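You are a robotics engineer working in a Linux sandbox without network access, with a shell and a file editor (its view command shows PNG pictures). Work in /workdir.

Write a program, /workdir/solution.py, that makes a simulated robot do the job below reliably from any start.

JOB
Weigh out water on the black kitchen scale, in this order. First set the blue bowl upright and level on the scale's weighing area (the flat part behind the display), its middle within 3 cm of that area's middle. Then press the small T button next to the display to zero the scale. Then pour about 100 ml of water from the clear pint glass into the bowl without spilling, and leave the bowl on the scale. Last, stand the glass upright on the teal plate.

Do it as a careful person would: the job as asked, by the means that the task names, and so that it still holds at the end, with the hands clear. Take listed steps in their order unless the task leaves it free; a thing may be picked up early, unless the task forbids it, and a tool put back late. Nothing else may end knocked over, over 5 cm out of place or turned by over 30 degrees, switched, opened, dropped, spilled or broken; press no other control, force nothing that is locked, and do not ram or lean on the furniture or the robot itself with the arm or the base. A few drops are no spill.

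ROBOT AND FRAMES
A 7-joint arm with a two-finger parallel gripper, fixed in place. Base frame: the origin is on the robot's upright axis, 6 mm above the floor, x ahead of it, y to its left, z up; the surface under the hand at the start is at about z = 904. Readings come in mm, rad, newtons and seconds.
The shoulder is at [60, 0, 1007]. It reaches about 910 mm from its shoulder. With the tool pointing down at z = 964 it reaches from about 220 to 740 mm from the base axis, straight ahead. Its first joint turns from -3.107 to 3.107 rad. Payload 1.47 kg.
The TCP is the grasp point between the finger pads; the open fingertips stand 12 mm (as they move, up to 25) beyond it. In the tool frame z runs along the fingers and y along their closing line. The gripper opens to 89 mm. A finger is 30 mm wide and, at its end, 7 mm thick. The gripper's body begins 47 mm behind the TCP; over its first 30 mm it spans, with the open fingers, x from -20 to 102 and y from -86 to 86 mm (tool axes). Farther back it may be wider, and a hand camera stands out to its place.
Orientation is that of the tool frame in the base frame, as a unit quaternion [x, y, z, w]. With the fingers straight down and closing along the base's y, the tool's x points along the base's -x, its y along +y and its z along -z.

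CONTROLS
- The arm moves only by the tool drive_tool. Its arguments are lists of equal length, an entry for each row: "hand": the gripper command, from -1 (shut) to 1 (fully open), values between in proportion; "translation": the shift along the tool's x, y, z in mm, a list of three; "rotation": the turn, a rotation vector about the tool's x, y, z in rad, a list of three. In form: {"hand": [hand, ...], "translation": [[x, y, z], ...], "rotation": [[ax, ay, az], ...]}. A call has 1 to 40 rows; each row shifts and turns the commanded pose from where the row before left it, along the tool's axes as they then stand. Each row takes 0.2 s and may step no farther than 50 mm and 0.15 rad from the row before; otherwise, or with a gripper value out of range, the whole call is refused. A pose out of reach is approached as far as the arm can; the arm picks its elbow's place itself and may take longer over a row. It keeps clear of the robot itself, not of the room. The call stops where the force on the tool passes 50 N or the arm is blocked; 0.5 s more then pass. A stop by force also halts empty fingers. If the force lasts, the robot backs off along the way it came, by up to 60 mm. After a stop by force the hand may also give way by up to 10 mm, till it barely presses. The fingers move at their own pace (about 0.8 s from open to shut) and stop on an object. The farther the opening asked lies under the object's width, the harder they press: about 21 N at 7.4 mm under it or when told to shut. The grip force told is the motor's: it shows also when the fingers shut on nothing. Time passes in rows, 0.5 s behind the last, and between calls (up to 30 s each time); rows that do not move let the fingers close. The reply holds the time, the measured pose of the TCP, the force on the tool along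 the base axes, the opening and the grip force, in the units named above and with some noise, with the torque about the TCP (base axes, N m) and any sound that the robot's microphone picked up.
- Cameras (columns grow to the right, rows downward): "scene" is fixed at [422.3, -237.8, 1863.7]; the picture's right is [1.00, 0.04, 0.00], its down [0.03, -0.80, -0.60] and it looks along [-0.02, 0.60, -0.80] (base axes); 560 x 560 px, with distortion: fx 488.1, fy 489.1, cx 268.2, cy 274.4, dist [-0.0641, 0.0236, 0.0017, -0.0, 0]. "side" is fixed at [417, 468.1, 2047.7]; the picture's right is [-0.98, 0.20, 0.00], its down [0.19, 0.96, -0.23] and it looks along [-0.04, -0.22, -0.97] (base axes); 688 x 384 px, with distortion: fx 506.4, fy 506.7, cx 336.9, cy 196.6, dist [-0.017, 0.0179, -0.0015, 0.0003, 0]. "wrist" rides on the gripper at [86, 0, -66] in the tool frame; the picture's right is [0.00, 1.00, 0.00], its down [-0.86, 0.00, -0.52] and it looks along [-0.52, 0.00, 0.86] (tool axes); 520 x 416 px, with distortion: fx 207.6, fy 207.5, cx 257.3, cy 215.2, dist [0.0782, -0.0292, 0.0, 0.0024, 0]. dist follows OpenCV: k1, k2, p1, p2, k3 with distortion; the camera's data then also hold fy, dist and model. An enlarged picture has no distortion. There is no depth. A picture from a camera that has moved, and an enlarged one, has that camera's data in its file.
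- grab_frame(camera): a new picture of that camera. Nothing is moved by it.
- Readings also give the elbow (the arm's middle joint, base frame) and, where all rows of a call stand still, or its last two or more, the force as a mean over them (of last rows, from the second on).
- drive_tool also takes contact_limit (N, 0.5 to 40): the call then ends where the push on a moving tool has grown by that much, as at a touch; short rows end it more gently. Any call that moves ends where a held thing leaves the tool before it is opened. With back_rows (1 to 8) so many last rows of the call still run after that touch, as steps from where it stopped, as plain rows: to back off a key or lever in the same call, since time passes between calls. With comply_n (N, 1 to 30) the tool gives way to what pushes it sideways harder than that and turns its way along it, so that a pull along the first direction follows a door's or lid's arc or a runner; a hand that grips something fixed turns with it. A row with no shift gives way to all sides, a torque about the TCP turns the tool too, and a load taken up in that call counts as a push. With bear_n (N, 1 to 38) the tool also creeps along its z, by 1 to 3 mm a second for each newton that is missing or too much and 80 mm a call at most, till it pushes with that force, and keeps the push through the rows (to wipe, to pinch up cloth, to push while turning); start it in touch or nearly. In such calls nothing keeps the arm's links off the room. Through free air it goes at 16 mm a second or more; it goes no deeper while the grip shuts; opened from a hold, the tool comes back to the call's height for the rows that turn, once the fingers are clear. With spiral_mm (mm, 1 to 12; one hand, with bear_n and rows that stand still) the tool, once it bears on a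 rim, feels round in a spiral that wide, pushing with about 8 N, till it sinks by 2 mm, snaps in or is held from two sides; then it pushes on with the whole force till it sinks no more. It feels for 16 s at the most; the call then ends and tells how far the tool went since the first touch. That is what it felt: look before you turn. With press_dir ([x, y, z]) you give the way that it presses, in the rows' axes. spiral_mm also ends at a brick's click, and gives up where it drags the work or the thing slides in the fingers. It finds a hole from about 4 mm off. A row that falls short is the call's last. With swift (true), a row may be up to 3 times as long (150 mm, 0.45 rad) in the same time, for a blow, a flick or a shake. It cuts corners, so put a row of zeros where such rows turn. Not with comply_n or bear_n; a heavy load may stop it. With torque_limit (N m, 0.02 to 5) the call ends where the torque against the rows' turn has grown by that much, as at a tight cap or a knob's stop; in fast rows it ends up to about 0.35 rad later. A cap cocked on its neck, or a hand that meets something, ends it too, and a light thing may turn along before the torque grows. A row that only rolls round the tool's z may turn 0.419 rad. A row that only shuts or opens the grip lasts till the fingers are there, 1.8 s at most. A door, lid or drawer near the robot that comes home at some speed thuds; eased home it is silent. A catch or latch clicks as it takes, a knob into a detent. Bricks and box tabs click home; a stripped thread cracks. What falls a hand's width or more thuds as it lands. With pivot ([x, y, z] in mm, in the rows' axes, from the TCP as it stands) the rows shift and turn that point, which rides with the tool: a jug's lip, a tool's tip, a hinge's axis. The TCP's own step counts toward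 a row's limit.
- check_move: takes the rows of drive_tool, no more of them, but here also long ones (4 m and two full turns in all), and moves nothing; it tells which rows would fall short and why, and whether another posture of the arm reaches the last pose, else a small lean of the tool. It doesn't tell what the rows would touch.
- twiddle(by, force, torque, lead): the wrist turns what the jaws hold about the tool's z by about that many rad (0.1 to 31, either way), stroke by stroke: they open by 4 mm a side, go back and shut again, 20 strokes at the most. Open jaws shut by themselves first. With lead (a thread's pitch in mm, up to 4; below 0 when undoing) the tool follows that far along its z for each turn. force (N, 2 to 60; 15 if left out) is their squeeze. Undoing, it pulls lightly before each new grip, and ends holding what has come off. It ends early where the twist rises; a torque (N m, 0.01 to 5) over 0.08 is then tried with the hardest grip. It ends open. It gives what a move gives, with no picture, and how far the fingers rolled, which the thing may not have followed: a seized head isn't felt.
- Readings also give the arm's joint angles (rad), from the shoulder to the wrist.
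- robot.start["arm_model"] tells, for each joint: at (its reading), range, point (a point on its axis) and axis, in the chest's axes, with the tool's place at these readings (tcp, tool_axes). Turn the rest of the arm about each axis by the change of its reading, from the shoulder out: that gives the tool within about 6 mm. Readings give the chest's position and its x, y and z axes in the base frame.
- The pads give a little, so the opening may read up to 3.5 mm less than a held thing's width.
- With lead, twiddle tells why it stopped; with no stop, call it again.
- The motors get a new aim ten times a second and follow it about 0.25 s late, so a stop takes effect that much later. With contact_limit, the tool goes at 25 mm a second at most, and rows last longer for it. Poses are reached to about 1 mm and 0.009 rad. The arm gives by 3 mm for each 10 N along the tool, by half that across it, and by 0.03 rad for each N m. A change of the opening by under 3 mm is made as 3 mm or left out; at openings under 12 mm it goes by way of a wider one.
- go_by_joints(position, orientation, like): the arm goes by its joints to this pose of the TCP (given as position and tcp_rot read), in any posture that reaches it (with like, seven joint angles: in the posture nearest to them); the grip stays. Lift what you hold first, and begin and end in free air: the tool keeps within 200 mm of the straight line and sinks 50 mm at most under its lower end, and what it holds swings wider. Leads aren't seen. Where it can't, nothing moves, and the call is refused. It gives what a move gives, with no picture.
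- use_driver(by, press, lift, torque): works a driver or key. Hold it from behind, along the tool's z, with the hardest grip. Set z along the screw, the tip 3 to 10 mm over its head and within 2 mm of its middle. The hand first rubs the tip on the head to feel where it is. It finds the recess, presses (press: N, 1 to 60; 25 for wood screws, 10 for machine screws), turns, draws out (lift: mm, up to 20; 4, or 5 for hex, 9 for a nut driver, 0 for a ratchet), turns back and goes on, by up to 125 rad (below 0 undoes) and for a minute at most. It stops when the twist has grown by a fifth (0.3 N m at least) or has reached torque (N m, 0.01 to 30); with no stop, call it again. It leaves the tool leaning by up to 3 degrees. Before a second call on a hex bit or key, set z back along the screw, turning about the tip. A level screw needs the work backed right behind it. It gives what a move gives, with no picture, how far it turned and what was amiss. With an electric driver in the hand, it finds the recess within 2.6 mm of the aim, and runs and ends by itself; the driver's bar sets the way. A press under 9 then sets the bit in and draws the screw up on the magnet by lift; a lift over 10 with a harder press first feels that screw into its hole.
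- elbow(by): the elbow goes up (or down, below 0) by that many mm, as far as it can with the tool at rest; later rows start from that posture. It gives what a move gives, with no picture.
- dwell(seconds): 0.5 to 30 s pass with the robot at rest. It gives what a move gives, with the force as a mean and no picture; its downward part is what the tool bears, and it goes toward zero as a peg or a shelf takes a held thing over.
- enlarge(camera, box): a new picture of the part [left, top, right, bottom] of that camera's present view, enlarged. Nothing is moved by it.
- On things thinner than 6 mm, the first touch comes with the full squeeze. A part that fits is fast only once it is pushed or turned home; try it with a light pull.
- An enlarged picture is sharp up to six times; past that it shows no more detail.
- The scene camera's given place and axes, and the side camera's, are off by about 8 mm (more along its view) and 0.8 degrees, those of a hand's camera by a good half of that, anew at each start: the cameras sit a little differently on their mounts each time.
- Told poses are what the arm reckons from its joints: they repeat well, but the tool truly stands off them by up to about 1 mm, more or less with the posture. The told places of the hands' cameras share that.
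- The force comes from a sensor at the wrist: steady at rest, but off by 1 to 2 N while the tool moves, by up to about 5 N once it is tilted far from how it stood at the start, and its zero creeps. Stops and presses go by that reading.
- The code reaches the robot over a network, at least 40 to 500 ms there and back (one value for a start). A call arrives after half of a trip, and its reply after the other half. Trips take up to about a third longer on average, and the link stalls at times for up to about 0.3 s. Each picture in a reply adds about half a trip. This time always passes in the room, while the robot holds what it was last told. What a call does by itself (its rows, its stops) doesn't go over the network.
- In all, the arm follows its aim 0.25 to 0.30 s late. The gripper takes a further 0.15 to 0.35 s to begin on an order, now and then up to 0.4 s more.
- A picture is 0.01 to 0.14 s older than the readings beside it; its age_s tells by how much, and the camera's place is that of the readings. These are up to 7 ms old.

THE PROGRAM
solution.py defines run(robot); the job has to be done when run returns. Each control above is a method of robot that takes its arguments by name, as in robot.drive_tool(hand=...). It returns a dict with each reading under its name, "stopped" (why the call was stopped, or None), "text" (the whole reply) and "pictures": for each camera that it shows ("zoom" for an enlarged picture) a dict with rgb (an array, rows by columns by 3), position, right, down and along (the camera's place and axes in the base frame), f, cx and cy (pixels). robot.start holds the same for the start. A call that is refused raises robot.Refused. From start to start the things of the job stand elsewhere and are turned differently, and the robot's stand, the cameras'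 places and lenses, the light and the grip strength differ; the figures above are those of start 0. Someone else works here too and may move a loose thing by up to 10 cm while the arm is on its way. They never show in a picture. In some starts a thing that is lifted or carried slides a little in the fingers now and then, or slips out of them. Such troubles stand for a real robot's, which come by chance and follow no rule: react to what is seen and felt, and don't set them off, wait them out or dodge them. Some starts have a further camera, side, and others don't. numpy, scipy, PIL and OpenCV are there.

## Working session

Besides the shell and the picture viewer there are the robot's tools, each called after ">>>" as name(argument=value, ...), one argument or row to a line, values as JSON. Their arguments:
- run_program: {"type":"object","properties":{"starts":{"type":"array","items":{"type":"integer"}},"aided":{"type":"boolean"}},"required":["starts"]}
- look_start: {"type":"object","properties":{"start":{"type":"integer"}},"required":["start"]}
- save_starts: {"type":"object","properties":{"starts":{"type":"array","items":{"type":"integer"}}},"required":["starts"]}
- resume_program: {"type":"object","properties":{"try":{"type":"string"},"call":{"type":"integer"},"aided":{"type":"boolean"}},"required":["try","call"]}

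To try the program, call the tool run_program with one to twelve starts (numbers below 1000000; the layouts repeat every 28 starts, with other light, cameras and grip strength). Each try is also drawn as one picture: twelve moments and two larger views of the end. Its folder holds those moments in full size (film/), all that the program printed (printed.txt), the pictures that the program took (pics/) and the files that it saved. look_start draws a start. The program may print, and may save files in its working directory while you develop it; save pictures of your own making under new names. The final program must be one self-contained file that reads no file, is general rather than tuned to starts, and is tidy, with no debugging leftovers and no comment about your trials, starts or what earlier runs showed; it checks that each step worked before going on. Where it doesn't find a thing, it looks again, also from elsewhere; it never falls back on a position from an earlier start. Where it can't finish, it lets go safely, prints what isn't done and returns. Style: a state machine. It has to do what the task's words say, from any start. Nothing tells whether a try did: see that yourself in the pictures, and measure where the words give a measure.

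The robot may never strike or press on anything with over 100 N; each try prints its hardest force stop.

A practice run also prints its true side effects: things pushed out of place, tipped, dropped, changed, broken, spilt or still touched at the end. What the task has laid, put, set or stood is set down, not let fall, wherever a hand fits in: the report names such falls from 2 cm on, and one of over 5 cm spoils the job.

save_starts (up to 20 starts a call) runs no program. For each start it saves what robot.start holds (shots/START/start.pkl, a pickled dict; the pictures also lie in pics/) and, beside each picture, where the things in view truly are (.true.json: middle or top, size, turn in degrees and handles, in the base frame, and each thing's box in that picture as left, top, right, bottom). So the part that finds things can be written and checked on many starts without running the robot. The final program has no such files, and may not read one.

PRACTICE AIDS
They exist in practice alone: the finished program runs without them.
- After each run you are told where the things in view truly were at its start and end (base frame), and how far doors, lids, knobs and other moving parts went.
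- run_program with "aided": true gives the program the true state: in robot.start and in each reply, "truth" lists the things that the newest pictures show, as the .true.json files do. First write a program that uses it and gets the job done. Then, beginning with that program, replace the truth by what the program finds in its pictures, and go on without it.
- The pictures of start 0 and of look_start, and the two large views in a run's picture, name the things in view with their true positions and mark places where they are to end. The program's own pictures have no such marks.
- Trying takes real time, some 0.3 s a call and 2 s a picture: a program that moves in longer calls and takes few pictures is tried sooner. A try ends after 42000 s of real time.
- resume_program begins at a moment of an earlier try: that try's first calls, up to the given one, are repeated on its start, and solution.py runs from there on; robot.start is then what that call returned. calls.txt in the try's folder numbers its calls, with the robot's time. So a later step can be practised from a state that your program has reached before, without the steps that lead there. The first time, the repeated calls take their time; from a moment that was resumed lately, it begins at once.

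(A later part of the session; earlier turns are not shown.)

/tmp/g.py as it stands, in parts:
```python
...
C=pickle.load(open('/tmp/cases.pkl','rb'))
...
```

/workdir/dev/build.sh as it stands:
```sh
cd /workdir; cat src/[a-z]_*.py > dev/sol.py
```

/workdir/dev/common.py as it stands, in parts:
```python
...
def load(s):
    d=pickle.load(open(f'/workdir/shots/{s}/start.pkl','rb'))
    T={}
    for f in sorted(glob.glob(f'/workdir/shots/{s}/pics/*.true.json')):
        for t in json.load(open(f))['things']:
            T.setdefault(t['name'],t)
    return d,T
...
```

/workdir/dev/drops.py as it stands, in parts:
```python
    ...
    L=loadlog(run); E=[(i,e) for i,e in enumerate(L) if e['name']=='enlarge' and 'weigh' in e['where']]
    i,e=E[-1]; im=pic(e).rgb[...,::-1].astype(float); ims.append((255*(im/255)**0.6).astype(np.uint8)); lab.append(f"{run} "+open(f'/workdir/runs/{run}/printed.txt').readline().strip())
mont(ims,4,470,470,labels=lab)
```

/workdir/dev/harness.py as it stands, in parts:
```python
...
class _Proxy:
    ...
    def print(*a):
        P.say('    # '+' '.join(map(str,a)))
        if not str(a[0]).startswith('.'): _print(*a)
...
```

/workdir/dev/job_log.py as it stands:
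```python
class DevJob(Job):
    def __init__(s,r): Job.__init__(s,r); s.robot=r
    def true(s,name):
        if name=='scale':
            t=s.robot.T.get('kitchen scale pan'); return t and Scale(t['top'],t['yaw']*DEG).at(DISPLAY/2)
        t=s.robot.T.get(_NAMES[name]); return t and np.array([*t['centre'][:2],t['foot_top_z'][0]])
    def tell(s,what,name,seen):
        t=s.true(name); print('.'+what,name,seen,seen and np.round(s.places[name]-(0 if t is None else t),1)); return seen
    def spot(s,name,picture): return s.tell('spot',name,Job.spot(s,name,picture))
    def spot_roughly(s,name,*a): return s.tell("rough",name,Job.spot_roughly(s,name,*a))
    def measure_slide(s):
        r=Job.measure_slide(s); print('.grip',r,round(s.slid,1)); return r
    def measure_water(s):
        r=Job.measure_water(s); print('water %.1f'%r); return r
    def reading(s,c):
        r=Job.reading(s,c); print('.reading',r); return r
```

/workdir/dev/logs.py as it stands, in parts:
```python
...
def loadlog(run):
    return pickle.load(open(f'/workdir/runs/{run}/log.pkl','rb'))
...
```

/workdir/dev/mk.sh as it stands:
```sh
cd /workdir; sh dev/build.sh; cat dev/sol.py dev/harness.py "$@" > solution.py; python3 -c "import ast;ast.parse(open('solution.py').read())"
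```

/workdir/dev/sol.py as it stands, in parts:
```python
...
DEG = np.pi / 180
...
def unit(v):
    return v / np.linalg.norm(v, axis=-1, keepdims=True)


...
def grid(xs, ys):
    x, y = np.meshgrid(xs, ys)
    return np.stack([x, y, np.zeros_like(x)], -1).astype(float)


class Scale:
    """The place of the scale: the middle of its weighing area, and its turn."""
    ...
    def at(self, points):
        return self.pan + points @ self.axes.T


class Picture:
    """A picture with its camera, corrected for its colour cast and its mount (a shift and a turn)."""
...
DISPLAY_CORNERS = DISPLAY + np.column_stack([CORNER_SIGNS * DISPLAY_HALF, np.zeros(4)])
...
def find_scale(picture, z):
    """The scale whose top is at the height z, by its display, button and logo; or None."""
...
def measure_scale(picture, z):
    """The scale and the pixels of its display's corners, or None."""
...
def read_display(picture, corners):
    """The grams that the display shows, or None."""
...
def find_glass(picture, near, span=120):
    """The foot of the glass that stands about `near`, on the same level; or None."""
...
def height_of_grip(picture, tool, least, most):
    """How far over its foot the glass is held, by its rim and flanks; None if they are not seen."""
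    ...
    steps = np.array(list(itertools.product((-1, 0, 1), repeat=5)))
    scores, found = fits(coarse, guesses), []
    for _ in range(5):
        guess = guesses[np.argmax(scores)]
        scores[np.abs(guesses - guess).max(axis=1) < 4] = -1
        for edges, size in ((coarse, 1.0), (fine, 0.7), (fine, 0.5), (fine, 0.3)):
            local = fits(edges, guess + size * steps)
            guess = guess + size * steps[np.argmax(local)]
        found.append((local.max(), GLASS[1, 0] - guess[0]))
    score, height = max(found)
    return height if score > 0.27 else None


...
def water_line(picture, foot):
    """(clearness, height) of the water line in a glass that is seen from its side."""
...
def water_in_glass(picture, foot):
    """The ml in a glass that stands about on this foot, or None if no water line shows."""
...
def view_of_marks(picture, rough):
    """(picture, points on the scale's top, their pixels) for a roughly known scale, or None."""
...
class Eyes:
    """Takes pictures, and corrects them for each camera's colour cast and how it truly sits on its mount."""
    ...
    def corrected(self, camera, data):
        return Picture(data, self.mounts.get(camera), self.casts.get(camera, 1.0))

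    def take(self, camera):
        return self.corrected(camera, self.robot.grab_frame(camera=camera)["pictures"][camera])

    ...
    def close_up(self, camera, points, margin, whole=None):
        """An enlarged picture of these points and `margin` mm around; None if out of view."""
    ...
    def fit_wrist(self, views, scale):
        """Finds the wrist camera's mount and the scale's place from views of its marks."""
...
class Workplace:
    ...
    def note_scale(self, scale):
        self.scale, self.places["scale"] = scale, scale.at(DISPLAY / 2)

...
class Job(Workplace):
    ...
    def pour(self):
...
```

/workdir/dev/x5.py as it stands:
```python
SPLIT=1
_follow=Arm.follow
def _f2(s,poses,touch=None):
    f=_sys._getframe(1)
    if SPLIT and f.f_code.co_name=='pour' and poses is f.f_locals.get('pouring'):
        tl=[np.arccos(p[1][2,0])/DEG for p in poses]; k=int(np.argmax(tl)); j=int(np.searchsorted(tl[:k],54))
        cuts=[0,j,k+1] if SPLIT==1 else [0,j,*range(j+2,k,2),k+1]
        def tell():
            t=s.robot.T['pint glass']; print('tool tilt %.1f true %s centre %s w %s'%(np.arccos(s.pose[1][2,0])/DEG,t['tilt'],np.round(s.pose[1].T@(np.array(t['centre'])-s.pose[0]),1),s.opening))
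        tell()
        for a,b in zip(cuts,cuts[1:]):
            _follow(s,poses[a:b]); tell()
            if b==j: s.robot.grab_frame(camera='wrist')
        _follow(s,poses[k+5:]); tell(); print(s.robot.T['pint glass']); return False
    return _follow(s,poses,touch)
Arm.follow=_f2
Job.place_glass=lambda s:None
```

>>> run_program(
  starts=[104,21,42,34,36,29,111,112,113,114],
  aided=true,
)

```text
start 104: the program ran to its end; ended at 192 s after 117 calls; force stops 0; side effects: water glass is still touched; picture: runs/019_start104/film.png
truly, at the start (base frame, mm): prep bowl middle [151.0, 675.0, 936.0], turned -178.0 degrees; kitchen scale pan top [335.0, 545.0, 918.0], turned -48.0 degrees; kitchen scale tare button middle [295.0, 435.0, 920.0], slid to -0.0 (shut 0.0, open 2.0); pint glass middle [526.0, 233.0, 975.0], turned 72.0 degrees; side plate middle [664.0, 517.0, 910.0], turned -36.0 degrees
truly, at the end (base frame, mm): prep bowl middle [336.0, 547.0, 954.0], turned 169.0 degrees; kitchen scale pan top [335.0, 545.0, 918.0], turned -48.0 degrees; kitchen scale tare button middle [295.0, 435.0, 920.0], slid to -0.0 (shut 0.0, open 2.0); pint glass middle [413.0, 278.0, 1099.0], turned 62.0 degrees; side plate middle [664.0, 517.0, 910.0], turned -36.0 degrees; kitchen scale middle [322.0, 533.0, 909.0], turned -48.0 degrees
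truly, parts that move: kitchen scale tare button slides from 0 (shut) to 2 (open) mm: -0 at the start, -0 to 0.8 on the way, -0 at the end; soap dispenser pump slides from 0 (shut) to 13 (open) mm: -0 at the start, -0 to -0 on the way, -0 at the end
variant NOT_FOUND=1
Trouble: the bowl has been moved.
water 213.6
tool tilt 38.8 true 39 centre [ 3.5 -0.6  1. ] w 72.8
tool tilt 50.7 true 51 centre [ 2.7 -0.1  0.4] w 72.8
tool tilt 74.6 true 75 centre [ 2.6 -0.1  0.8] w 72.8
tool tilt 34.9 true 35 centre [ 3.3 -0.4  0.3] w 72.8
{'name': 'pint glass', 'centre': [258.0, 495.0, 1067.0], 'size': [86.0, 82.0, 148.0], 'yaw': 120.0, 'tilt': 35, 'foot_top_z': [981.0, 1153.0]}
The scale shows 103 g.
Not done: stand the glass on the plate.
real 909 s

start 21: the program ran to its end; ended at 158 s after 101 calls; force stops 0; side effects: water glass is still touched; picture: runs/019_start21/film.png
truly, at the start (base frame, mm): prep bowl middle [138.0, 534.0, 948.0], turned -69.0 degrees; kitchen scale pan top [318.0, 427.0, 930.0], turned -46.0 degrees; kitchen scale tare button middle [281.0, 315.0, 931.0], slid to -0.0 (shut 0.0, open 2.0); pint glass middle [596.0, 100.0, 987.0], turned 158.0 degrees; side plate middle [709.0, 271.0, 922.0], turned -87.0 degrees; kitchen scale middle [305.0, 414.0, 921.0], turned -46.0 degrees
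truly, at the end (base frame, mm): prep bowl middle [323.0, 425.0, 966.0], turned -97.0 degrees; kitchen scale pan top [318.0, 427.0, 930.0], turned -46.0 degrees; kitchen scale tare button middle [281.0, 315.0, 931.0], slid to -0.0 (shut 0.0, open 2.0); pint glass middle [405.0, 163.0, 1111.0], turned 164.0 degrees; side plate middle [709.0, 271.0, 922.0], turned -87.0 degrees; kitchen scale middle [305.0, 415.0, 921.0], turned -46.0 degrees
truly, parts that move: kitchen scale tare button slides from 0 (shut) to 2 (open) mm: -0 at the start, -0 to 1.3 on the way, -0 at the end
variant NOT_FOUND=1
water 215.9
tool tilt 39.0 true 39 centre [ 3.5 -0.6 -0. ] w 74.4
tool tilt 50.0 true 50 centre [ 3.7 -0.5  0.7] w 74.4
tool tilt 74.6 true 75 centre [ 3.  -0.7  0.1] w 74.4
tool tilt 34.8 true 35 centre [ 3.8 -0.5 -0.3] w 74.4
{'name': 'pint glass', 'centre': [239.0, 380.0, 1079.0], 'size': [86.0, 82.0, 148.0], 'yaw': -144.0, 'tilt': 35, 'foot_top_z': [991.0, 1166.0]}
The scale shows 103 g.
Not done: stand the glass on the plate.
real 877 s

start 42: the program ran to its end; ended at 146 s after 100 calls; force stops 0; side effects: water glass is still touched; picture: runs/019_start42/film.png
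truly, at the start (base frame, mm): prep bowl middle [513.0, 317.0, 945.0], turned -83.0 degrees; kitchen scale pan top [601.0, 127.0, 927.0], turned -88.0 degrees; kitchen scale tare button middle [499.0, 68.0, 928.0], slid to -0.0 (shut 0.0, open 2.0); pint glass middle [515.0, -146.0, 983.0], turned -44.0 degrees; side plate middle [870.0, 162.0, 919.0], turned 60.0 degrees
truly, at the end (base frame, mm): prep bowl middle [602.0, 121.0, 963.0], turned -112.0 degrees; kitchen scale pan top [601.0, 127.0, 927.0], turned -88.0 degrees; kitchen scale tare button middle [499.0, 68.0, 928.0], slid to -0.0 (shut 0.0, open 2.0); pint glass middle [554.0, -124.0, 1109.0], turned -35.0 degrees; side plate middle [870.0, 162.0, 919.0], turned 60.0 degrees; kitchen scale middle [583.0, 127.0, 918.0], turned -88.0 degrees
truly, parts that move: kitchen scale tare button slides from 0 (shut) to 2 (open) mm: -0 at the start, -0 to 0.7 on the way, -0 at the end
variant NOT_FOUND=1
water 215.1
tool tilt 39.1 true 39 centre [ 3.8 -0.7 -2.1] w 72.4
tool tilt 50.5 true 50 centre [ 3.8 -0.2 -3.2] w 72.4
tool tilt 74.6 true 75 centre [ 4.  -0.1 -2.2] w 72.4
tool tilt 34.7 true 35 centre [ 3.8 -0.3 -3. ] w 72.4
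{'name': 'pint glass', 'centre': [512.0, 146.0, 1076.0], 'size': [86.0, 82.0, 148.0], 'yaw': -1.0, 'tilt': 35, 'foot_top_z': [986.0, 1166.0]}
The scale shows 98 g.
Not done: stand the glass on the plate.
real 855 s

start 34: the program ran to its end; ended at 130 s after 100 calls; force stops 0; side effects: water glass is still touched; picture: runs/019_start34/film.png
truly, at the start (base frame, mm): prep bowl middle [544.0, 359.0, 945.0], turned -66.0 degrees; kitchen scale pan top [658.0, 120.0, 928.0], turned -92.0 degrees; kitchen scale tare button middle [552.0, 69.0, 929.0], slid to -0.0 (shut 0.0, open 2.0); pint glass middle [510.0, -33.0, 984.0], turned 25.0 degrees; side plate middle [890.0, -152.0, 919.0], turned 52.0 degrees
truly, at the end (base frame, mm): prep bowl middle [659.0, 121.0, 963.0], turned -89.0 degrees; kitchen scale pan top [658.0, 120.0, 928.0], turned -92.0 degrees; kitchen scale tare button middle [553.0, 69.0, 929.0], slid to -0.0 (shut 0.0, open 2.0); pint glass middle [529.0, -129.0, 1109.0], turned 2.0 degrees; side plate middle [890.0, -152.0, 919.0], turned 52.0 degrees; kitchen scale middle [640.0, 121.0, 919.0], turned -92.0 degrees
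truly, parts that move: kitchen scale tare button slides from 0 (shut) to 2 (open) mm: -0 at the start, -0 to 1.1 on the way, -0 at the end; soap dispenser pump slides from 0 (shut) to 13 (open) mm: -0 at the start, -0 to -0 on the way, -0 at the end
variant NOT_FOUND=1
water 215.5
tool tilt 38.9 true 39 centre [ 3.7  0.3 -2.8] w 74.5
tool tilt 50.5 true 50 centre [ 3.4  0.2 -2.7] w 74.5
tool tilt 74.5 true 74 centre [ 3.8  0.3 -3. ] w 74.5
tool tilt 35.1 true 35 centre [ 3.4 -0.2 -2.3] w 74.5
{'name': 'pint glass', 'centre': [569.0, 149.0, 1076.0], 'size': [86.0, 82.0, 148.0], 'yaw': 54.0, 'tilt': 35, 'foot_top_z': [984.0, 1167.0]}
The scale shows 93 g.
Not done: stand the glass on the plate.
real 760 s

start 36: the program ran to its end; ended at 139 s after 100 calls; force stops 0; side effects: water glass is still touched; picture: runs/019_start36/film.png
truly, at the start (base frame, mm): prep bowl middle [213.0, 548.0, 946.0], turned -129.0 degrees; kitchen scale pan top [404.0, 387.0, 928.0], turned -49.0 degrees; kitchen scale tare button middle [361.0, 277.0, 930.0], slid to -0.0 (shut 0.0, open 2.0); pint glass middle [555.0, 79.0, 985.0], turned 61.0 degrees; side plate middle [724.0, 347.0, 920.0], turned 144.0 degrees; kitchen scale middle [390.0, 375.0, 919.0], turned -49.0 degrees
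truly, at the end (base frame, mm): prep bowl middle [401.0, 389.0, 964.0], turned -152.0 degrees; kitchen scale pan top [404.0, 387.0, 928.0], turned -49.0 degrees; kitchen scale tare button middle [361.0, 277.0, 930.0], slid to -0.0 (shut 0.0, open 2.0); pint glass middle [475.0, 116.0, 1108.0], turned 65.0 degrees; side plate middle [724.0, 347.0, 920.0], turned 144.0 degrees; kitchen scale middle [390.0, 375.0, 919.0], turned -49.0 degrees
truly, parts that move: kitchen scale tare button slides from 0 (shut) to 2 (open) mm: -0 at the start, -0 to 1.1 on the way, -0 at the end
variant NOT_FOUND=1
water 212.9
tool tilt 38.9 true 39 centre [ 3.3 -0.1 -0.7] w 71.0
tool tilt 50.9 true 51 centre [ 3.1  0.7 -1.3] w 71.0
tool tilt 75.1 true 75 centre [ 4.  -0.2 -1.2] w 71.0
tool tilt 34.9 true 35 centre [ 2.9  0.3 -1.4] w 71.0
{'name': 'pint glass', 'centre': [313.0, 357.0, 1076.0], 'size': [86.0, 82.0, 148.0], 'yaw': 109.0, 'tilt': 35, 'foot_top_z': [992.0, 1161.0]}
The scale shows 103 g.
Not done: stand the glass on the plate.
real 898 s

start 29: the program ran to its end; ended at 152 s after 102 calls; force stops 0; side effects: water glass is still touched; picture: runs/019_start29/film.png
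truly, at the start (base frame, mm): prep bowl middle [91.0, 657.0, 941.0], turned -148.0 degrees; kitchen scale pan top [290.0, 561.0, 923.0], turned -49.0 degrees; kitchen scale tare button middle [248.0, 451.0, 924.0], slid to -0.0 (shut 0.0, open 2.0); pint glass middle [480.0, 196.0, 979.0], turned -109.0 degrees; side plate middle [504.0, 640.0, 915.0], turned 35.0 degrees; kitchen scale middle [277.0, 549.0, 914.0], turned -49.0 degrees
truly, at the end (base frame, mm): prep bowl middle [289.0, 562.0, 959.0], turned -166.0 degrees; kitchen scale pan top [290.0, 561.0, 923.0], turned -49.0 degrees; kitchen scale tare button middle [248.0, 451.0, 924.0], slid to -0.0 (shut 0.0, open 2.0); pint glass middle [368.0, 296.0, 1106.0], turned -118.0 degrees; side plate middle [504.0, 640.0, 915.0], turned 35.0 degrees; kitchen scale middle [277.0, 549.0, 914.0], turned -49.0 degrees
truly, parts that move: kitchen scale tare button slides from 0 (shut) to 2 (open) mm: -0 at the start, -0 to 1.4 on the way, -0 at the end; soap dispenser pump slides from 0 (shut) to 13 (open) mm: -0 at the start, -0 to -0 on the way, -0 at the end
variant NOT_FOUND=1
water 214.0
tool tilt 38.9 true 39 centre [2.4 0.2 2.9] w 72.9
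tool tilt 50.7 true 51 centre [ 2.4 -0.   2.6] w 72.9
tool tilt 74.8 true 75 centre [ 2.7 -0.1  2.5] w 72.9
tool tilt 34.6 true 35 centre [ 2.9 -0.6  2.5] w 72.9
{'name': 'pint glass', 'centre': [214.0, 507.0, 1071.0], 'size': [86.0, 82.0, 148.0], 'yaw': -56.0, 'tilt': 35, 'foot_top_z': [985.0, 1157.0]}
The scale shows 103 g.
Not done: stand the glass on the plate.
real 858 s

start 111: the program ran to its end; ended at 147 s after 102 calls; force stops 0; side effects: water glass is still touched; picture: runs/019_start111/film.png
truly, at the start (base frame, mm): prep bowl middle [192.0, 516.0, 936.0], turned 14.0 degrees; kitchen scale pan top [391.0, 396.0, 918.0], turned -47.0 degrees; kitchen scale tare button middle [352.0, 285.0, 919.0], slid to -0.0 (shut 0.0, open 2.0); pint glass middle [582.0, 9.0, 974.0], turned -79.0 degrees; side plate middle [635.0, 521.0, 910.0], turned -98.0 degrees; kitchen scale middle [378.0, 384.0, 909.0], turned -47.0 degrees
truly, at the end (base frame, mm): prep bowl middle [386.0, 401.0, 954.0], turned -5.0 degrees; kitchen scale pan top [391.0, 397.0, 918.0], turned -47.0 degrees; kitchen scale tare button middle [352.0, 286.0, 919.0], slid to -0.0 (shut 0.0, open 2.0); pint glass middle [476.0, 132.0, 1101.0], turned -63.0 degrees; side plate middle [635.0, 521.0, 910.0], turned -98.0 degrees; kitchen scale middle [378.0, 384.0, 909.0], turned -47.0 degrees
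truly, parts that move: kitchen scale tare button slides from 0 (shut) to 2 (open) mm: -0 at the start, -0 to 2 on the way, -0 at the end
variant LEVEL_GRIP=Grip(95.,0.,0.)
water 216.2
tool tilt 38.6 true 40 centre [-22.1  -0.1   0.1] w 79.2
tool tilt 50.7 true 52 centre [-21.7  -0.7  -0.1] w 79.2
tool tilt 74.3 true 75 centre [-21.5  -1.2   0.3] w 79.2
tool tilt 34.7 true 36 centre [-22.5  -0.7   0.1] w 79.2
{'name': 'pint glass', 'centre': [298.0, 369.0, 1064.0], 'size': [86.0, 82.0, 148.0], 'yaw': -26.0, 'tilt': 36, 'foot_top_z': [969.0, 1159.0]}
The scale shows 104 g.
Not done: stand the glass on the plate.
real 892 s

start 112: the program ran to its end; ended at 142 s after 100 calls; force stops 0; side effects: water glass is still touched; picture: runs/019_start112/film.png
truly, at the start (base frame, mm): prep bowl middle [161.0, 530.0, 944.0], turned -59.0 degrees; kitchen scale pan top [337.0, 433.0, 926.0], turned -45.0 degrees; kitchen scale tare button middle [303.0, 321.0, 927.0], slid to -0.0 (shut 0.0, open 2.0); pint glass middle [367.0, 234.0, 983.0], turned 154.0 degrees; side plate middle [712.0, 303.0, 918.0], turned -120.0 degrees; kitchen scale middle [325.0, 420.0, 917.0], turned -45.0 degrees
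truly, at the end (base frame, mm): prep bowl middle [335.0, 435.0, 962.0], turned -78.0 degrees; kitchen scale pan top [337.0, 433.0, 926.0], turned -45.0 degrees; kitchen scale tare button middle [303.0, 321.0, 927.0], slid to -0.0 (shut 0.0, open 2.0); pint glass middle [430.0, 170.0, 1107.0], turned 137.0 degrees; side plate middle [712.0, 303.0, 918.0], turned -120.0 degrees; kitchen scale middle [325.0, 420.0, 917.0], turned -45.0 degrees
truly, parts that move: kitchen scale tare button slides from 0 (shut) to 2 (open) mm: -0 at the start, -0 to 1.2 on the way, -0 at the end
variant LEVEL_GRIP=Grip(95.,0.,0.)
water 217.7
tool tilt 38.7 true 38 centre [-21.9  -0.5   0.1] w 77.2
tool tilt 50.2 true 50 centre [-22.3   0.6  -0.1] w 77.2
tool tilt 74.3 true 74 centre [-22.4   0.1  -0.2] w 77.2
tool tilt 34.8 true 34 centre [-22.1  -0.3  -0.5] w 77.2
{'name': 'pint glass', 'centre': [252.0, 391.0, 1071.0], 'size': [86.0, 82.0, 148.0], 'yaw': -180.0, 'tilt': 34, 'foot_top_z': [978.0, 1164.0]}
The scale shows 93 g.
Not done: stand the glass on the plate.
real 904 s

start 113: the program ran to its end; ended at 129 s after 102 calls; force stops 0; side effects: water glass is still touched; picture: runs/019_start113/film.png
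truly, at the start (base frame, mm): prep bowl middle [91.0, 657.0, 936.0], turned -148.0 degrees; kitchen scale pan top [290.0, 561.0, 918.0], turned -49.0 degrees; kitchen scale tare button middle [248.0, 451.0, 919.0], slid to -0.0 (shut 0.0, open 2.0); pint glass middle [480.0, 196.0, 974.0], turned -109.0 degrees; side plate middle [504.0, 640.0, 910.0], turned 35.0 degrees
truly, at the end (base frame, mm): prep bowl middle [289.0, 563.0, 954.0], turned -167.0 degrees; kitchen scale pan top [290.0, 561.0, 918.0], turned -49.0 degrees; kitchen scale tare button middle [248.0, 451.0, 919.0], slid to -0.0 (shut 0.0, open 2.0); pint glass middle [368.0, 293.0, 1100.0], turned -119.0 degrees; side plate middle [504.0, 640.0, 910.0], turned 35.0 degrees; kitchen scale middle [277.0, 549.0, 909.0], turned -49.0 degrees
truly, parts that move: kitchen scale tare button slides from 0 (shut) to 2 (open) mm: -0 at the start, -0 to 1.2 on the way, -0 at the end; soap dispenser pump slides from 0 (shut) to 13 (open) mm: -0 at the start, -0 to -0 on the way, -0 at the end
variant LEVEL_GRIP=Grip(62.,0.,0.)
water 213.3
tool tilt 38.9 true 39 centre [12.8  0.1  0.3] w 71.2
tool tilt 50.9 true 51 centre [12.1 -0.6  0.2] w 71.2
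tool tilt 74.6 true 75 centre [12.4 -0.   0.7] w 71.2
tool tilt 35.2 true 35 centre [12.4 -0.   0. ] w 71.2
{'name': 'pint glass', 'centre': [217.0, 506.0, 1073.0], 'size': [86.0, 82.0, 148.0], 'yaw': -56.0, 'tilt': 35, 'foot_top_z': [987.0, 1159.0]}
The scale shows 98 g.
Not done: stand the glass on the plate.
real 803 s

start 114: the program ran to its end; ended at 172 s after 105 calls; force stops 0; side effects: water glass is still touched; picture: runs/019_start114/film.png
truly, at the start (base frame, mm): prep bowl middle [761.0, -399.0, 955.0], turned -5.0 degrees; kitchen scale pan top [546.0, -449.0, 937.0], turned 175.0 degrees; kitchen scale tare button middle [499.0, -341.0, 938.0], slid to -0.0 (shut 0.0, open 2.0); pint glass middle [368.0, -479.0, 994.0], turned -67.0 degrees; side plate middle [478.0, -752.0, 929.0], turned -109.0 degrees
truly, at the end (base frame, mm): prep bowl middle [541.0, -454.0, 973.0], turned -24.0 degrees; kitchen scale pan top [546.0, -449.0, 937.0], turned 175.0 degrees; kitchen scale tare button middle [499.0, -341.0, 938.0], slid to -0.0 (shut 0.0, open 2.0); pint glass middle [322.0, -441.0, 1118.0], turned -103.0 degrees; side plate middle [478.0, -752.0, 929.0], turned -109.0 degrees; kitchen scale middle [547.0, -431.0, 928.0], turned 175.0 degrees
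truly, parts that move: kitchen scale tare button slides from 0 (shut) to 2 (open) mm: -0 at the start, -0 to 1.5 on the way, -0 at the end; peninsula second drawer slides from 0 (shut) to 410 (open) mm: 0 at the start, 0 to 0 on the way, 0 at the end
variant LEVEL_GRIP=Grip(85.,0.,0.)
water 216.2
tool tilt 38.8 true 39 centre [-13.3  -0.6   2.4] w 76.8
tool tilt 50.2 true 51 centre [-13.6  -0.4   2.7] w 76.8
tool tilt 74.7 true 75 centre [-13.3  -0.1   2.3] w 76.8
tool tilt 34.7 true 35 centre [-13.1  -0.7   2. ] w 76.8
{'name': 'pint glass', 'centre': [517.0, -362.0, 1082.0], 'size': [86.0, 82.0, 148.0], 'yaw': -39.0, 'tilt': 35, 'foot_top_z': [988.0, 1175.0]}
The scale shows 104 g.
Not done: stand the glass on the plate.
real 850 s
```

```bash
cd /workdir/dev; cat ../runs/017_start104/pics/092_zoom.json; echo; cat ../runs/017_start104/pics/108_wrist.json; echo; ls ../runs/017_start104/film; python3 - <<'EOF'
from sol import *; import json
R='/workdir/runs/017_start104/pics/'
def data(n):
    d=json.load(open(R+n+'.json')); d['rgb']=cv2.imread(R+n+'.png')[...,::-1]; return d
print(data('092_zoom').keys())
EOF
```

```text
{"position": [481.9, 58.6, 1058.6], "right": [0.973, -0.2307, -0.0053], "down": [-0.1233, -0.5006, -0.8568], "along": [0.1951, 0.8344, -0.5156], "f": 430.8, "cx": 295.3, "cy": 269.5, "age_s": 0.121}
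{"position": [328.3, 455.9, 1210.0], "right": [0.8386, 0.5448, -0.0056], "down": [0.2766, -0.4344, -0.8572], "along": [-0.4693, 0.7174, -0.5149], "f": 207.6, "cx": 257.3, "cy": 215.2, "fy": 207.5, "dist": [0.0782, -0.0292, 0.0, 0.0024, 0], "model": "radial", "age_s": 0.111}
00_0s.png
01_14s.png
02_30s.png
03_52s.png
04_70s.png
05_94s.png
06_105s.png
07_126s.png
08_144s.png
09_170s.png
10_201s.png
11_224s.png
dict_keys(['position', 'right', 'down', 'along', 'f', 'cx', 'cy', 'age_s', 'rgb'])
```

View /workdir/runs/017_start104/film.png

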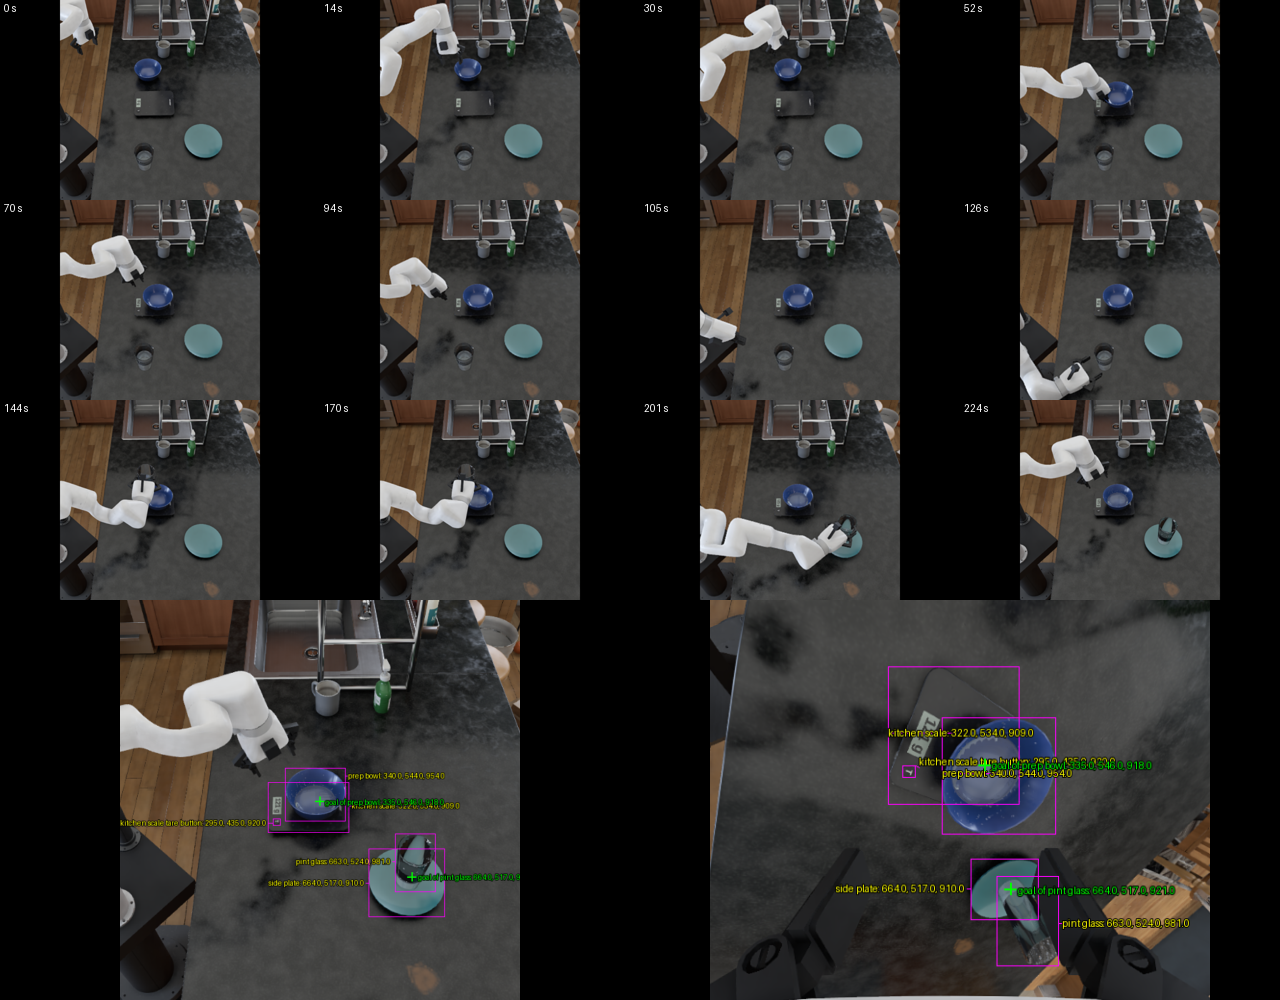

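```bash
cd /workdir/dev; cat > replay.py <<'EOF'
from sol import *; import json,glob,sys
def data(R,n):
    d=json.load(open(R+n+'.json')); d['rgb']=cv2.imread(R+n+'.png')[...,::-1]; return d
def eyes_of(R,z):
    class Rb: start={'pictures':{}}
    E=Eyes(Rb); views=[]
    for f in sorted(glob.glob(R+'0[0-2]*_zoom.png')):
        P=Picture(data(R,f.split('/')[-1][:-4]))
        if P.position[2]>1450: continue
        sc=find_scale(P,z); views.append(view_of_marks(P,sc))
    return E,E.fit_wrist([v for v in views if v],sc)
def tool_of(d):
    A=np.column_stack([d['right'],d['down'],d['along']]); C=np.column_stack([[0,1,0],unit(np.array([-0.857,0,-0.515])),unit(np.array([-0.515,0,0.857]))])
    T=A@C.T; return np.array(d['position'])-T@[86,0,-66],T
if __name__=='__main__':
    R='/workdir/runs/017_start104/pics/'
    E,sc=eyes_of(R,918); print(sc.pan,E.mounts)
    P=E.corrected('wrist',data(R,'092_zoom')); g=find_glass(P,np.array([526,233,sc.pan[2]-18]),12); print(g,water_in_glass(P,g),[np.round(water_line(P,g+d),3) for d in grid(*[(-1.5,0,1.5)]*2).reshape(-1,3)])
    for n in (103,108,113,120,124,129):
        d=data(R,'%d_wrist'%n); t=tool_of(d); print(n,t[0].round(),height_of_grip(E.corrected('wrist',d),t,66,120))
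EOF
python3 replay.py
```

```text
[335.82232933 545.94946254 919.38759722] {'wrist': array([ 3.04970729e+00,  6.07388774e-01,  6.80091378e+00,  5.59616026e-03,
        1.82317858e-03, -3.91480685e-03])}
[526.         232.         901.38759722] 214.00141944520175 [array([9.0000e-03, 8.0774e+01]), array([1.5000e-02, 8.0615e+01]), array([3.0000e-03, 8.0211e+01]), array([7.0000e-03, 8.0812e+01]), array([1.4000e-02, 8.0552e+01]), array([8.0000e-03, 8.0302e+01]), array([7.00e-03, 8.07e+01]), array([1.3000e-02, 8.0542e+01]), array([1.3000e-02, 8.0342e+01])]
103 [ 527.  230. 1096.] 99.4
108 [ 292.  511. 1124.] 99.9
113 [ 291.  511. 1124.] 102.2
120 [ 415.  276. 1128.] 101.2
124 [ 292.  511. 1125.] 101.5
129 [ 292.  510. 1125.] 100.8
```

```bash
cd /workdir; cat > dev/x6.py <<'EOF'
def _cal(s):
    s.robot.grab_frame(camera='scene'); T=s.robot.T
    t=T['kitchen scale pan']; s.note_scale(Scale(t['top'],t['yaw']*DEG)); s.counter=t['top'][2]-18
    for n in('bowl','plate'): s.places[n]=s.true(n)
    s.held='glass'; s.arm.hand=-1.0; s.last_opening=s.arm.opening; s.water=214.; s.slid=29.9
    print(T['pint glass'],s.arm.pose,s.robot.start['text'][:900])
    s.measure_slide=lambda:True; s.has_moved=lambda *a:False; s.carry=lambda p:None
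    s.pour()
    for c in('scene','side'):
        P=s.eyes.close_up(c,s.scale.at(DISPLAY_CORNERS),80,s.eyes.take(c))
        f=measure_scale(P,s.scale.pan[2]); print(f and read_display(P,f[1]))
DevJob.calibrate=_cal
EOF
sh dev/mk.sh dev/job_log.py dev/x5.py dev/x6.py
```

```text
(no output)
```

>>> resume_program(
  try="017_start104",
  call=88,
  aided=true,
)

```text
start 104: the program ran to its end; ended at 162 s after 11 calls; force stops 0; side effects: water glass is still touched; picture: runs/020_start104/film.png
truly, at the start (base frame, mm): prep bowl middle [151.0, 675.0, 936.0], turned -178.0 degrees; kitchen scale pan top [335.0, 545.0, 918.0], turned -48.0 degrees; kitchen scale tare button middle [295.0, 435.0, 920.0], slid to -0.0 (shut 0.0, open 2.0); pint glass middle [526.0, 233.0, 975.0], turned 72.0 degrees; side plate middle [664.0, 517.0, 910.0], turned -36.0 degrees
truly, at the end (base frame, mm): prep bowl middle [340.0, 544.0, 954.0], turned 158.0 degrees; kitchen scale pan top [335.0, 546.0, 918.0], turned -48.0 degrees; pint glass middle [292.0, 514.0, 1098.0], turned 123.0 degrees; side plate middle [664.0, 517.0, 910.0], turned -36.0 degrees; kitchen scale middle [322.0, 534.0, 909.0], turned -48.0 degrees
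truly, parts that move: kitchen scale tare button slides from 0 (shut) to 2 (open) mm: -0 at the start, -0 to 0.9 on the way, -0 at the end; soap dispenser pump slides from 0 (shut) to 13 (open) mm: -0 at the start, -0 to -0 on the way, -0 at the end; peninsula second drawer slides from 0 (shut) to 410 (open) mm: 0 at the start, 0 to 0 on the way, 0 at the end
{'name': 'pint glass', 'centre': [291.0, 513.0, 1099.0], 'size': [86.0, 82.0, 148.0], 'yaw': 123.0, 'tilt': 6, 'foot_top_z': [1021.0, 1178.0]} (array([ 290.8,  512.2, 1122.9]), array([[ 2.59186828e-03,  8.38060750e-01, -5.45570766e-01],
       [ 1.81260722e-03,  5.45567765e-01,  8.38064752e-01],
       [ 9.99994998e-01, -3.16105895e-03, -1.05035187e-04]])) taken
tool tilt 38.9 true 36 centre [-25.3   2.5   0.1] w 76.0
tool tilt 50.6 true 48 centre [-25.2   2.3  -0.1] w 76.0
tool tilt 74.8 true 72 centre [-25.1   1.8  -0.6] w 76.0
tool tilt 34.8 true 32 centre [-24.9   1.8  -0.4] w 76.0
{'name': 'pint glass', 'centre': [264.0, 495.0, 1060.0], 'size': [86.0, 82.0, 148.0], 'yaw': 120.0, 'tilt': 32, 'foot_top_z': [973.0, 1147.0]}
None
None
Not done: set the bowl on the scale.
Not done: zero the scale.
Not done: pour about 100 ml into the bowl.
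Not done: stand the glass on the plate.
real 367 s
```

```bash
cd /workdir/dev; cat > t_roll.py <<'EOF'
import sol,inspect,re,os
from replay import *; from logs import loadlog,pic
src=inspect.getsource(sol.height_of_grip).replace("GLASS[1, 0] - guess[0]))","tuple(guess)))").replace("return height if score > 0.27 else None","return np.round([score,*height],2)")
exec(src)
np.set_printoptions(suppress=True,linewidth=200)
R='/workdir/runs/017_start104/pics/'
E,sc=eyes_of(R,918)
for n in (103,108,113,120,124,129,136):
    d=data(R,'%d_wrist'%n); t=tool_of(d); print(n,height_of_grip(E.corrected('wrist',d),t,90,120))
for run in sorted(os.listdir('/workdir/runs')):
    if run[:3] not in('016','019'): continue
    L=loadlog(run); g=re.findall(r'shows (\d+)',open(f'/workdir/runs/{run}/printed.txt').read()); out=[]
    for i,e in enumerate(L):
        if 'tcp_rot' in e['d']: pose=np.array(e['d']['position'],float),Rotation.from_quat(e['d']['tcp_rot']).as_matrix()
        if e['name']=='grab_frame' and e['where'] in('pour>measure_slide','weigh>measure_slide') and len(out)<3:
            h=74.25-(pose[1].T@(np.array(e['T']['pint glass']['centre'])-pose[0]))[0]
            out.append(height_of_grip(pic(e),pose,h-5,h+20))
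    print(run,g[0],*out)
EOF
python3 t_roll.py
```

```text
103 [ 0.48 49.1  -0.3  -3.1   5.2  -1.2 ]
108 [ 0.5 48.6  0.2 -2.8  4.2 -0.5]
113 [ 0.45 46.3   1.3  -0.6   5.5   0.  ]
120 [ 0.48 47.3   0.3  -2.3   4.5  -0.7 ]
124 [ 0.47 47.    1.   -2.3   4.7  -0.9 ]
129 [ 0.48 47.7   1.2  -3.    4.    0.5 ]
136 [ 0.46 47.7   2.3  -2.    4.5   1.  ]
016_start14 102 [ 0.52 76.95  2.6   2.2   0.3   1.  ] [ 0.59 77.15  2.7   2.    0.3   1.  ] [ 0.61 77.15  1.5   1.2   1.    0.5 ]
016_start29 100 [ 0.52 75.35  2.1   3.3   0.5  -0.2 ] [ 0.54 75.05  2.3   3.    0.8  -0.3 ] [ 0.57 74.34 -0.3  -1.5   4.3  -1.8 ]
016_start30 97 [ 0.54 74.35  1.8   3.3   1.3   0.  ] [ 0.51 74.75  1.5   2.7   0.8   0.3 ] [ 0.5  74.44  1.5   2.5   0.7   0.3 ]
016_start34 91 [ 0.51 76.25  0.7   2.8   0.5  -0.8 ] [ 0.56 76.85  0.5   1.5   0.   -0.1 ] [ 0.58 76.75  0.6   1.    0.8  -0.2 ]
016_start37 103 [ 0.44 77.95 -1.3   5.4   0.3   0.4 ] [ 0.46 77.75  0.    4.2   0.8   0.6 ] [ 0.47 77.95  2.1   1.8  -0.2   1.3 ]
016_start41 69 [ 0.37 81.25  4.55  1.2  -1.    2.3 ] [ 0.45 77.05  2.3   1.    0.7   0.4 ] [ 0.42 77.65 -0.6  -2.3  -0.4  -0.3 ]
016_start42 77 [ 0.53 75.75  0.8   2.3   0.5   0.2 ] [ 0.5  76.05  1.5   1.9   0.6   0.7 ] [ 0.5  75.85  0.5   1.8   0.8   0.2 ]
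016_start43 36 [ 0.44 77.85  0.3   2.   -0.3   0.8 ] [ 0.41 77.65  0.7   0.7   0.4   1.5 ] [ 0.41 76.85 -0.4   2.9   0.7   2.  ]
016_start44 98 [ 0.43 76.25  0.6   1.8   0.8  -0.5 ] [ 0.44 76.35 -0.4   3.2   0.7   0.3 ] [ 0.49 77.45  1.    1.5  -0.2   0.5 ]
016_start45 99 [ 0.56 79.35  1.3   1.5   0.2   0.  ] [ 0.52 78.95  1.5   1.    0.2   0.2 ] [ 0.47 78.65 -0.8   3.5   0.3  -0.  ]
016_start46 98 [ 0.44 81.05  0.4   3.7  -3.9  -0.5 ] [ 0.52 76.05  1.6   2.    0.    0.2 ] [ 0.54 76.25  1.3   2.    0.    0.  ]
016_start47 98 [ 0.49 77.15 -0.2   0.8   0.    0.3 ] [ 0.53 77.35  0.3   1.    0.5   0.  ] [ 0.53 77.95 -0.8  -0.3   0.3  -0.4 ]
019_start104 103 [ 0.47 77.05  1.8   3.2   0.5  -0.3 ] [ 0.45 77.75  0.    3.   -0.4  -0.3 ] [ 0.4  76.85  0.7   2.5   0.    0.2 ]
019_start111 104 [ 0.35 52.75  2.85  2.    2.5   3.  ] [ 0.5  50.45  3.2   3.5   0.9   0.3 ] [ 0.5  49.45  1.5   4.8   1.1  -1.  ]
019_start112 93 [ 0.49 51.85 -1.1   3.5   2.5  -0.7 ] [ 0.52 54.05  0.    2.3  -1.2  -0.3 ] [ 0.51 53.85  0.1   1.3  -1.    1.  ]
019_start113 98 [ 0.47 83.85 -1.1   8.8   1.1   0.2 ] [ 0.51 84.25  3.1   2.2   1.2   0.3 ] [ 0.5  83.85  3.    3.    1.4   0.  ]
019_start114 104 [ 0.53 61.65  2.3   2.3   0.2   0.1 ] [ 0.55 60.25  2.5   2.8  -0.    0.9 ] [ 0.54 61.36  2.8   2.8   0.7   0.5 ]
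019_start21 103 [ 0.48 77.95  3.1   3.5  -0.2   0.5 ] [ 0.4  77.45  2.    1.3  -0.2   0.7 ] [ 0.4  77.45  2.5   3.    0.2   0.7 ]
019_start29 103 [ 0.51 74.96  2.6   3.3   0.8   0.  ] [ 0.45 74.25  0.6   7.2   1.7   0.4 ] [ 0.57 74.65  3.5   3.5   0.8   0.4 ]
019_start34 93 [ 0.53 75.85  0.6   1.    0.5  -0.2 ] [ 0.57 76.25  0.3   0.2   0.5  -0.2 ] [ 0.6  75.96  0.3   0.5   0.2  -0.3 ]
019_start36 103 [ 0.54 78.15  2.6   1.7   0.3   1.1 ] [ 0.59 77.95  3.    1.6   0.1   1.2 ] [ 0.56 77.95  3.    2.    0.2   1.2 ]
019_start42 98 [ 0.49 76.56  1.3   1.3   0.2   0.3 ] [ 0.45 76.55 -0.8   2.5   0.8   0.4 ] [ 0.49 76.85  0.5   1.2   0.    0.2 ]
```

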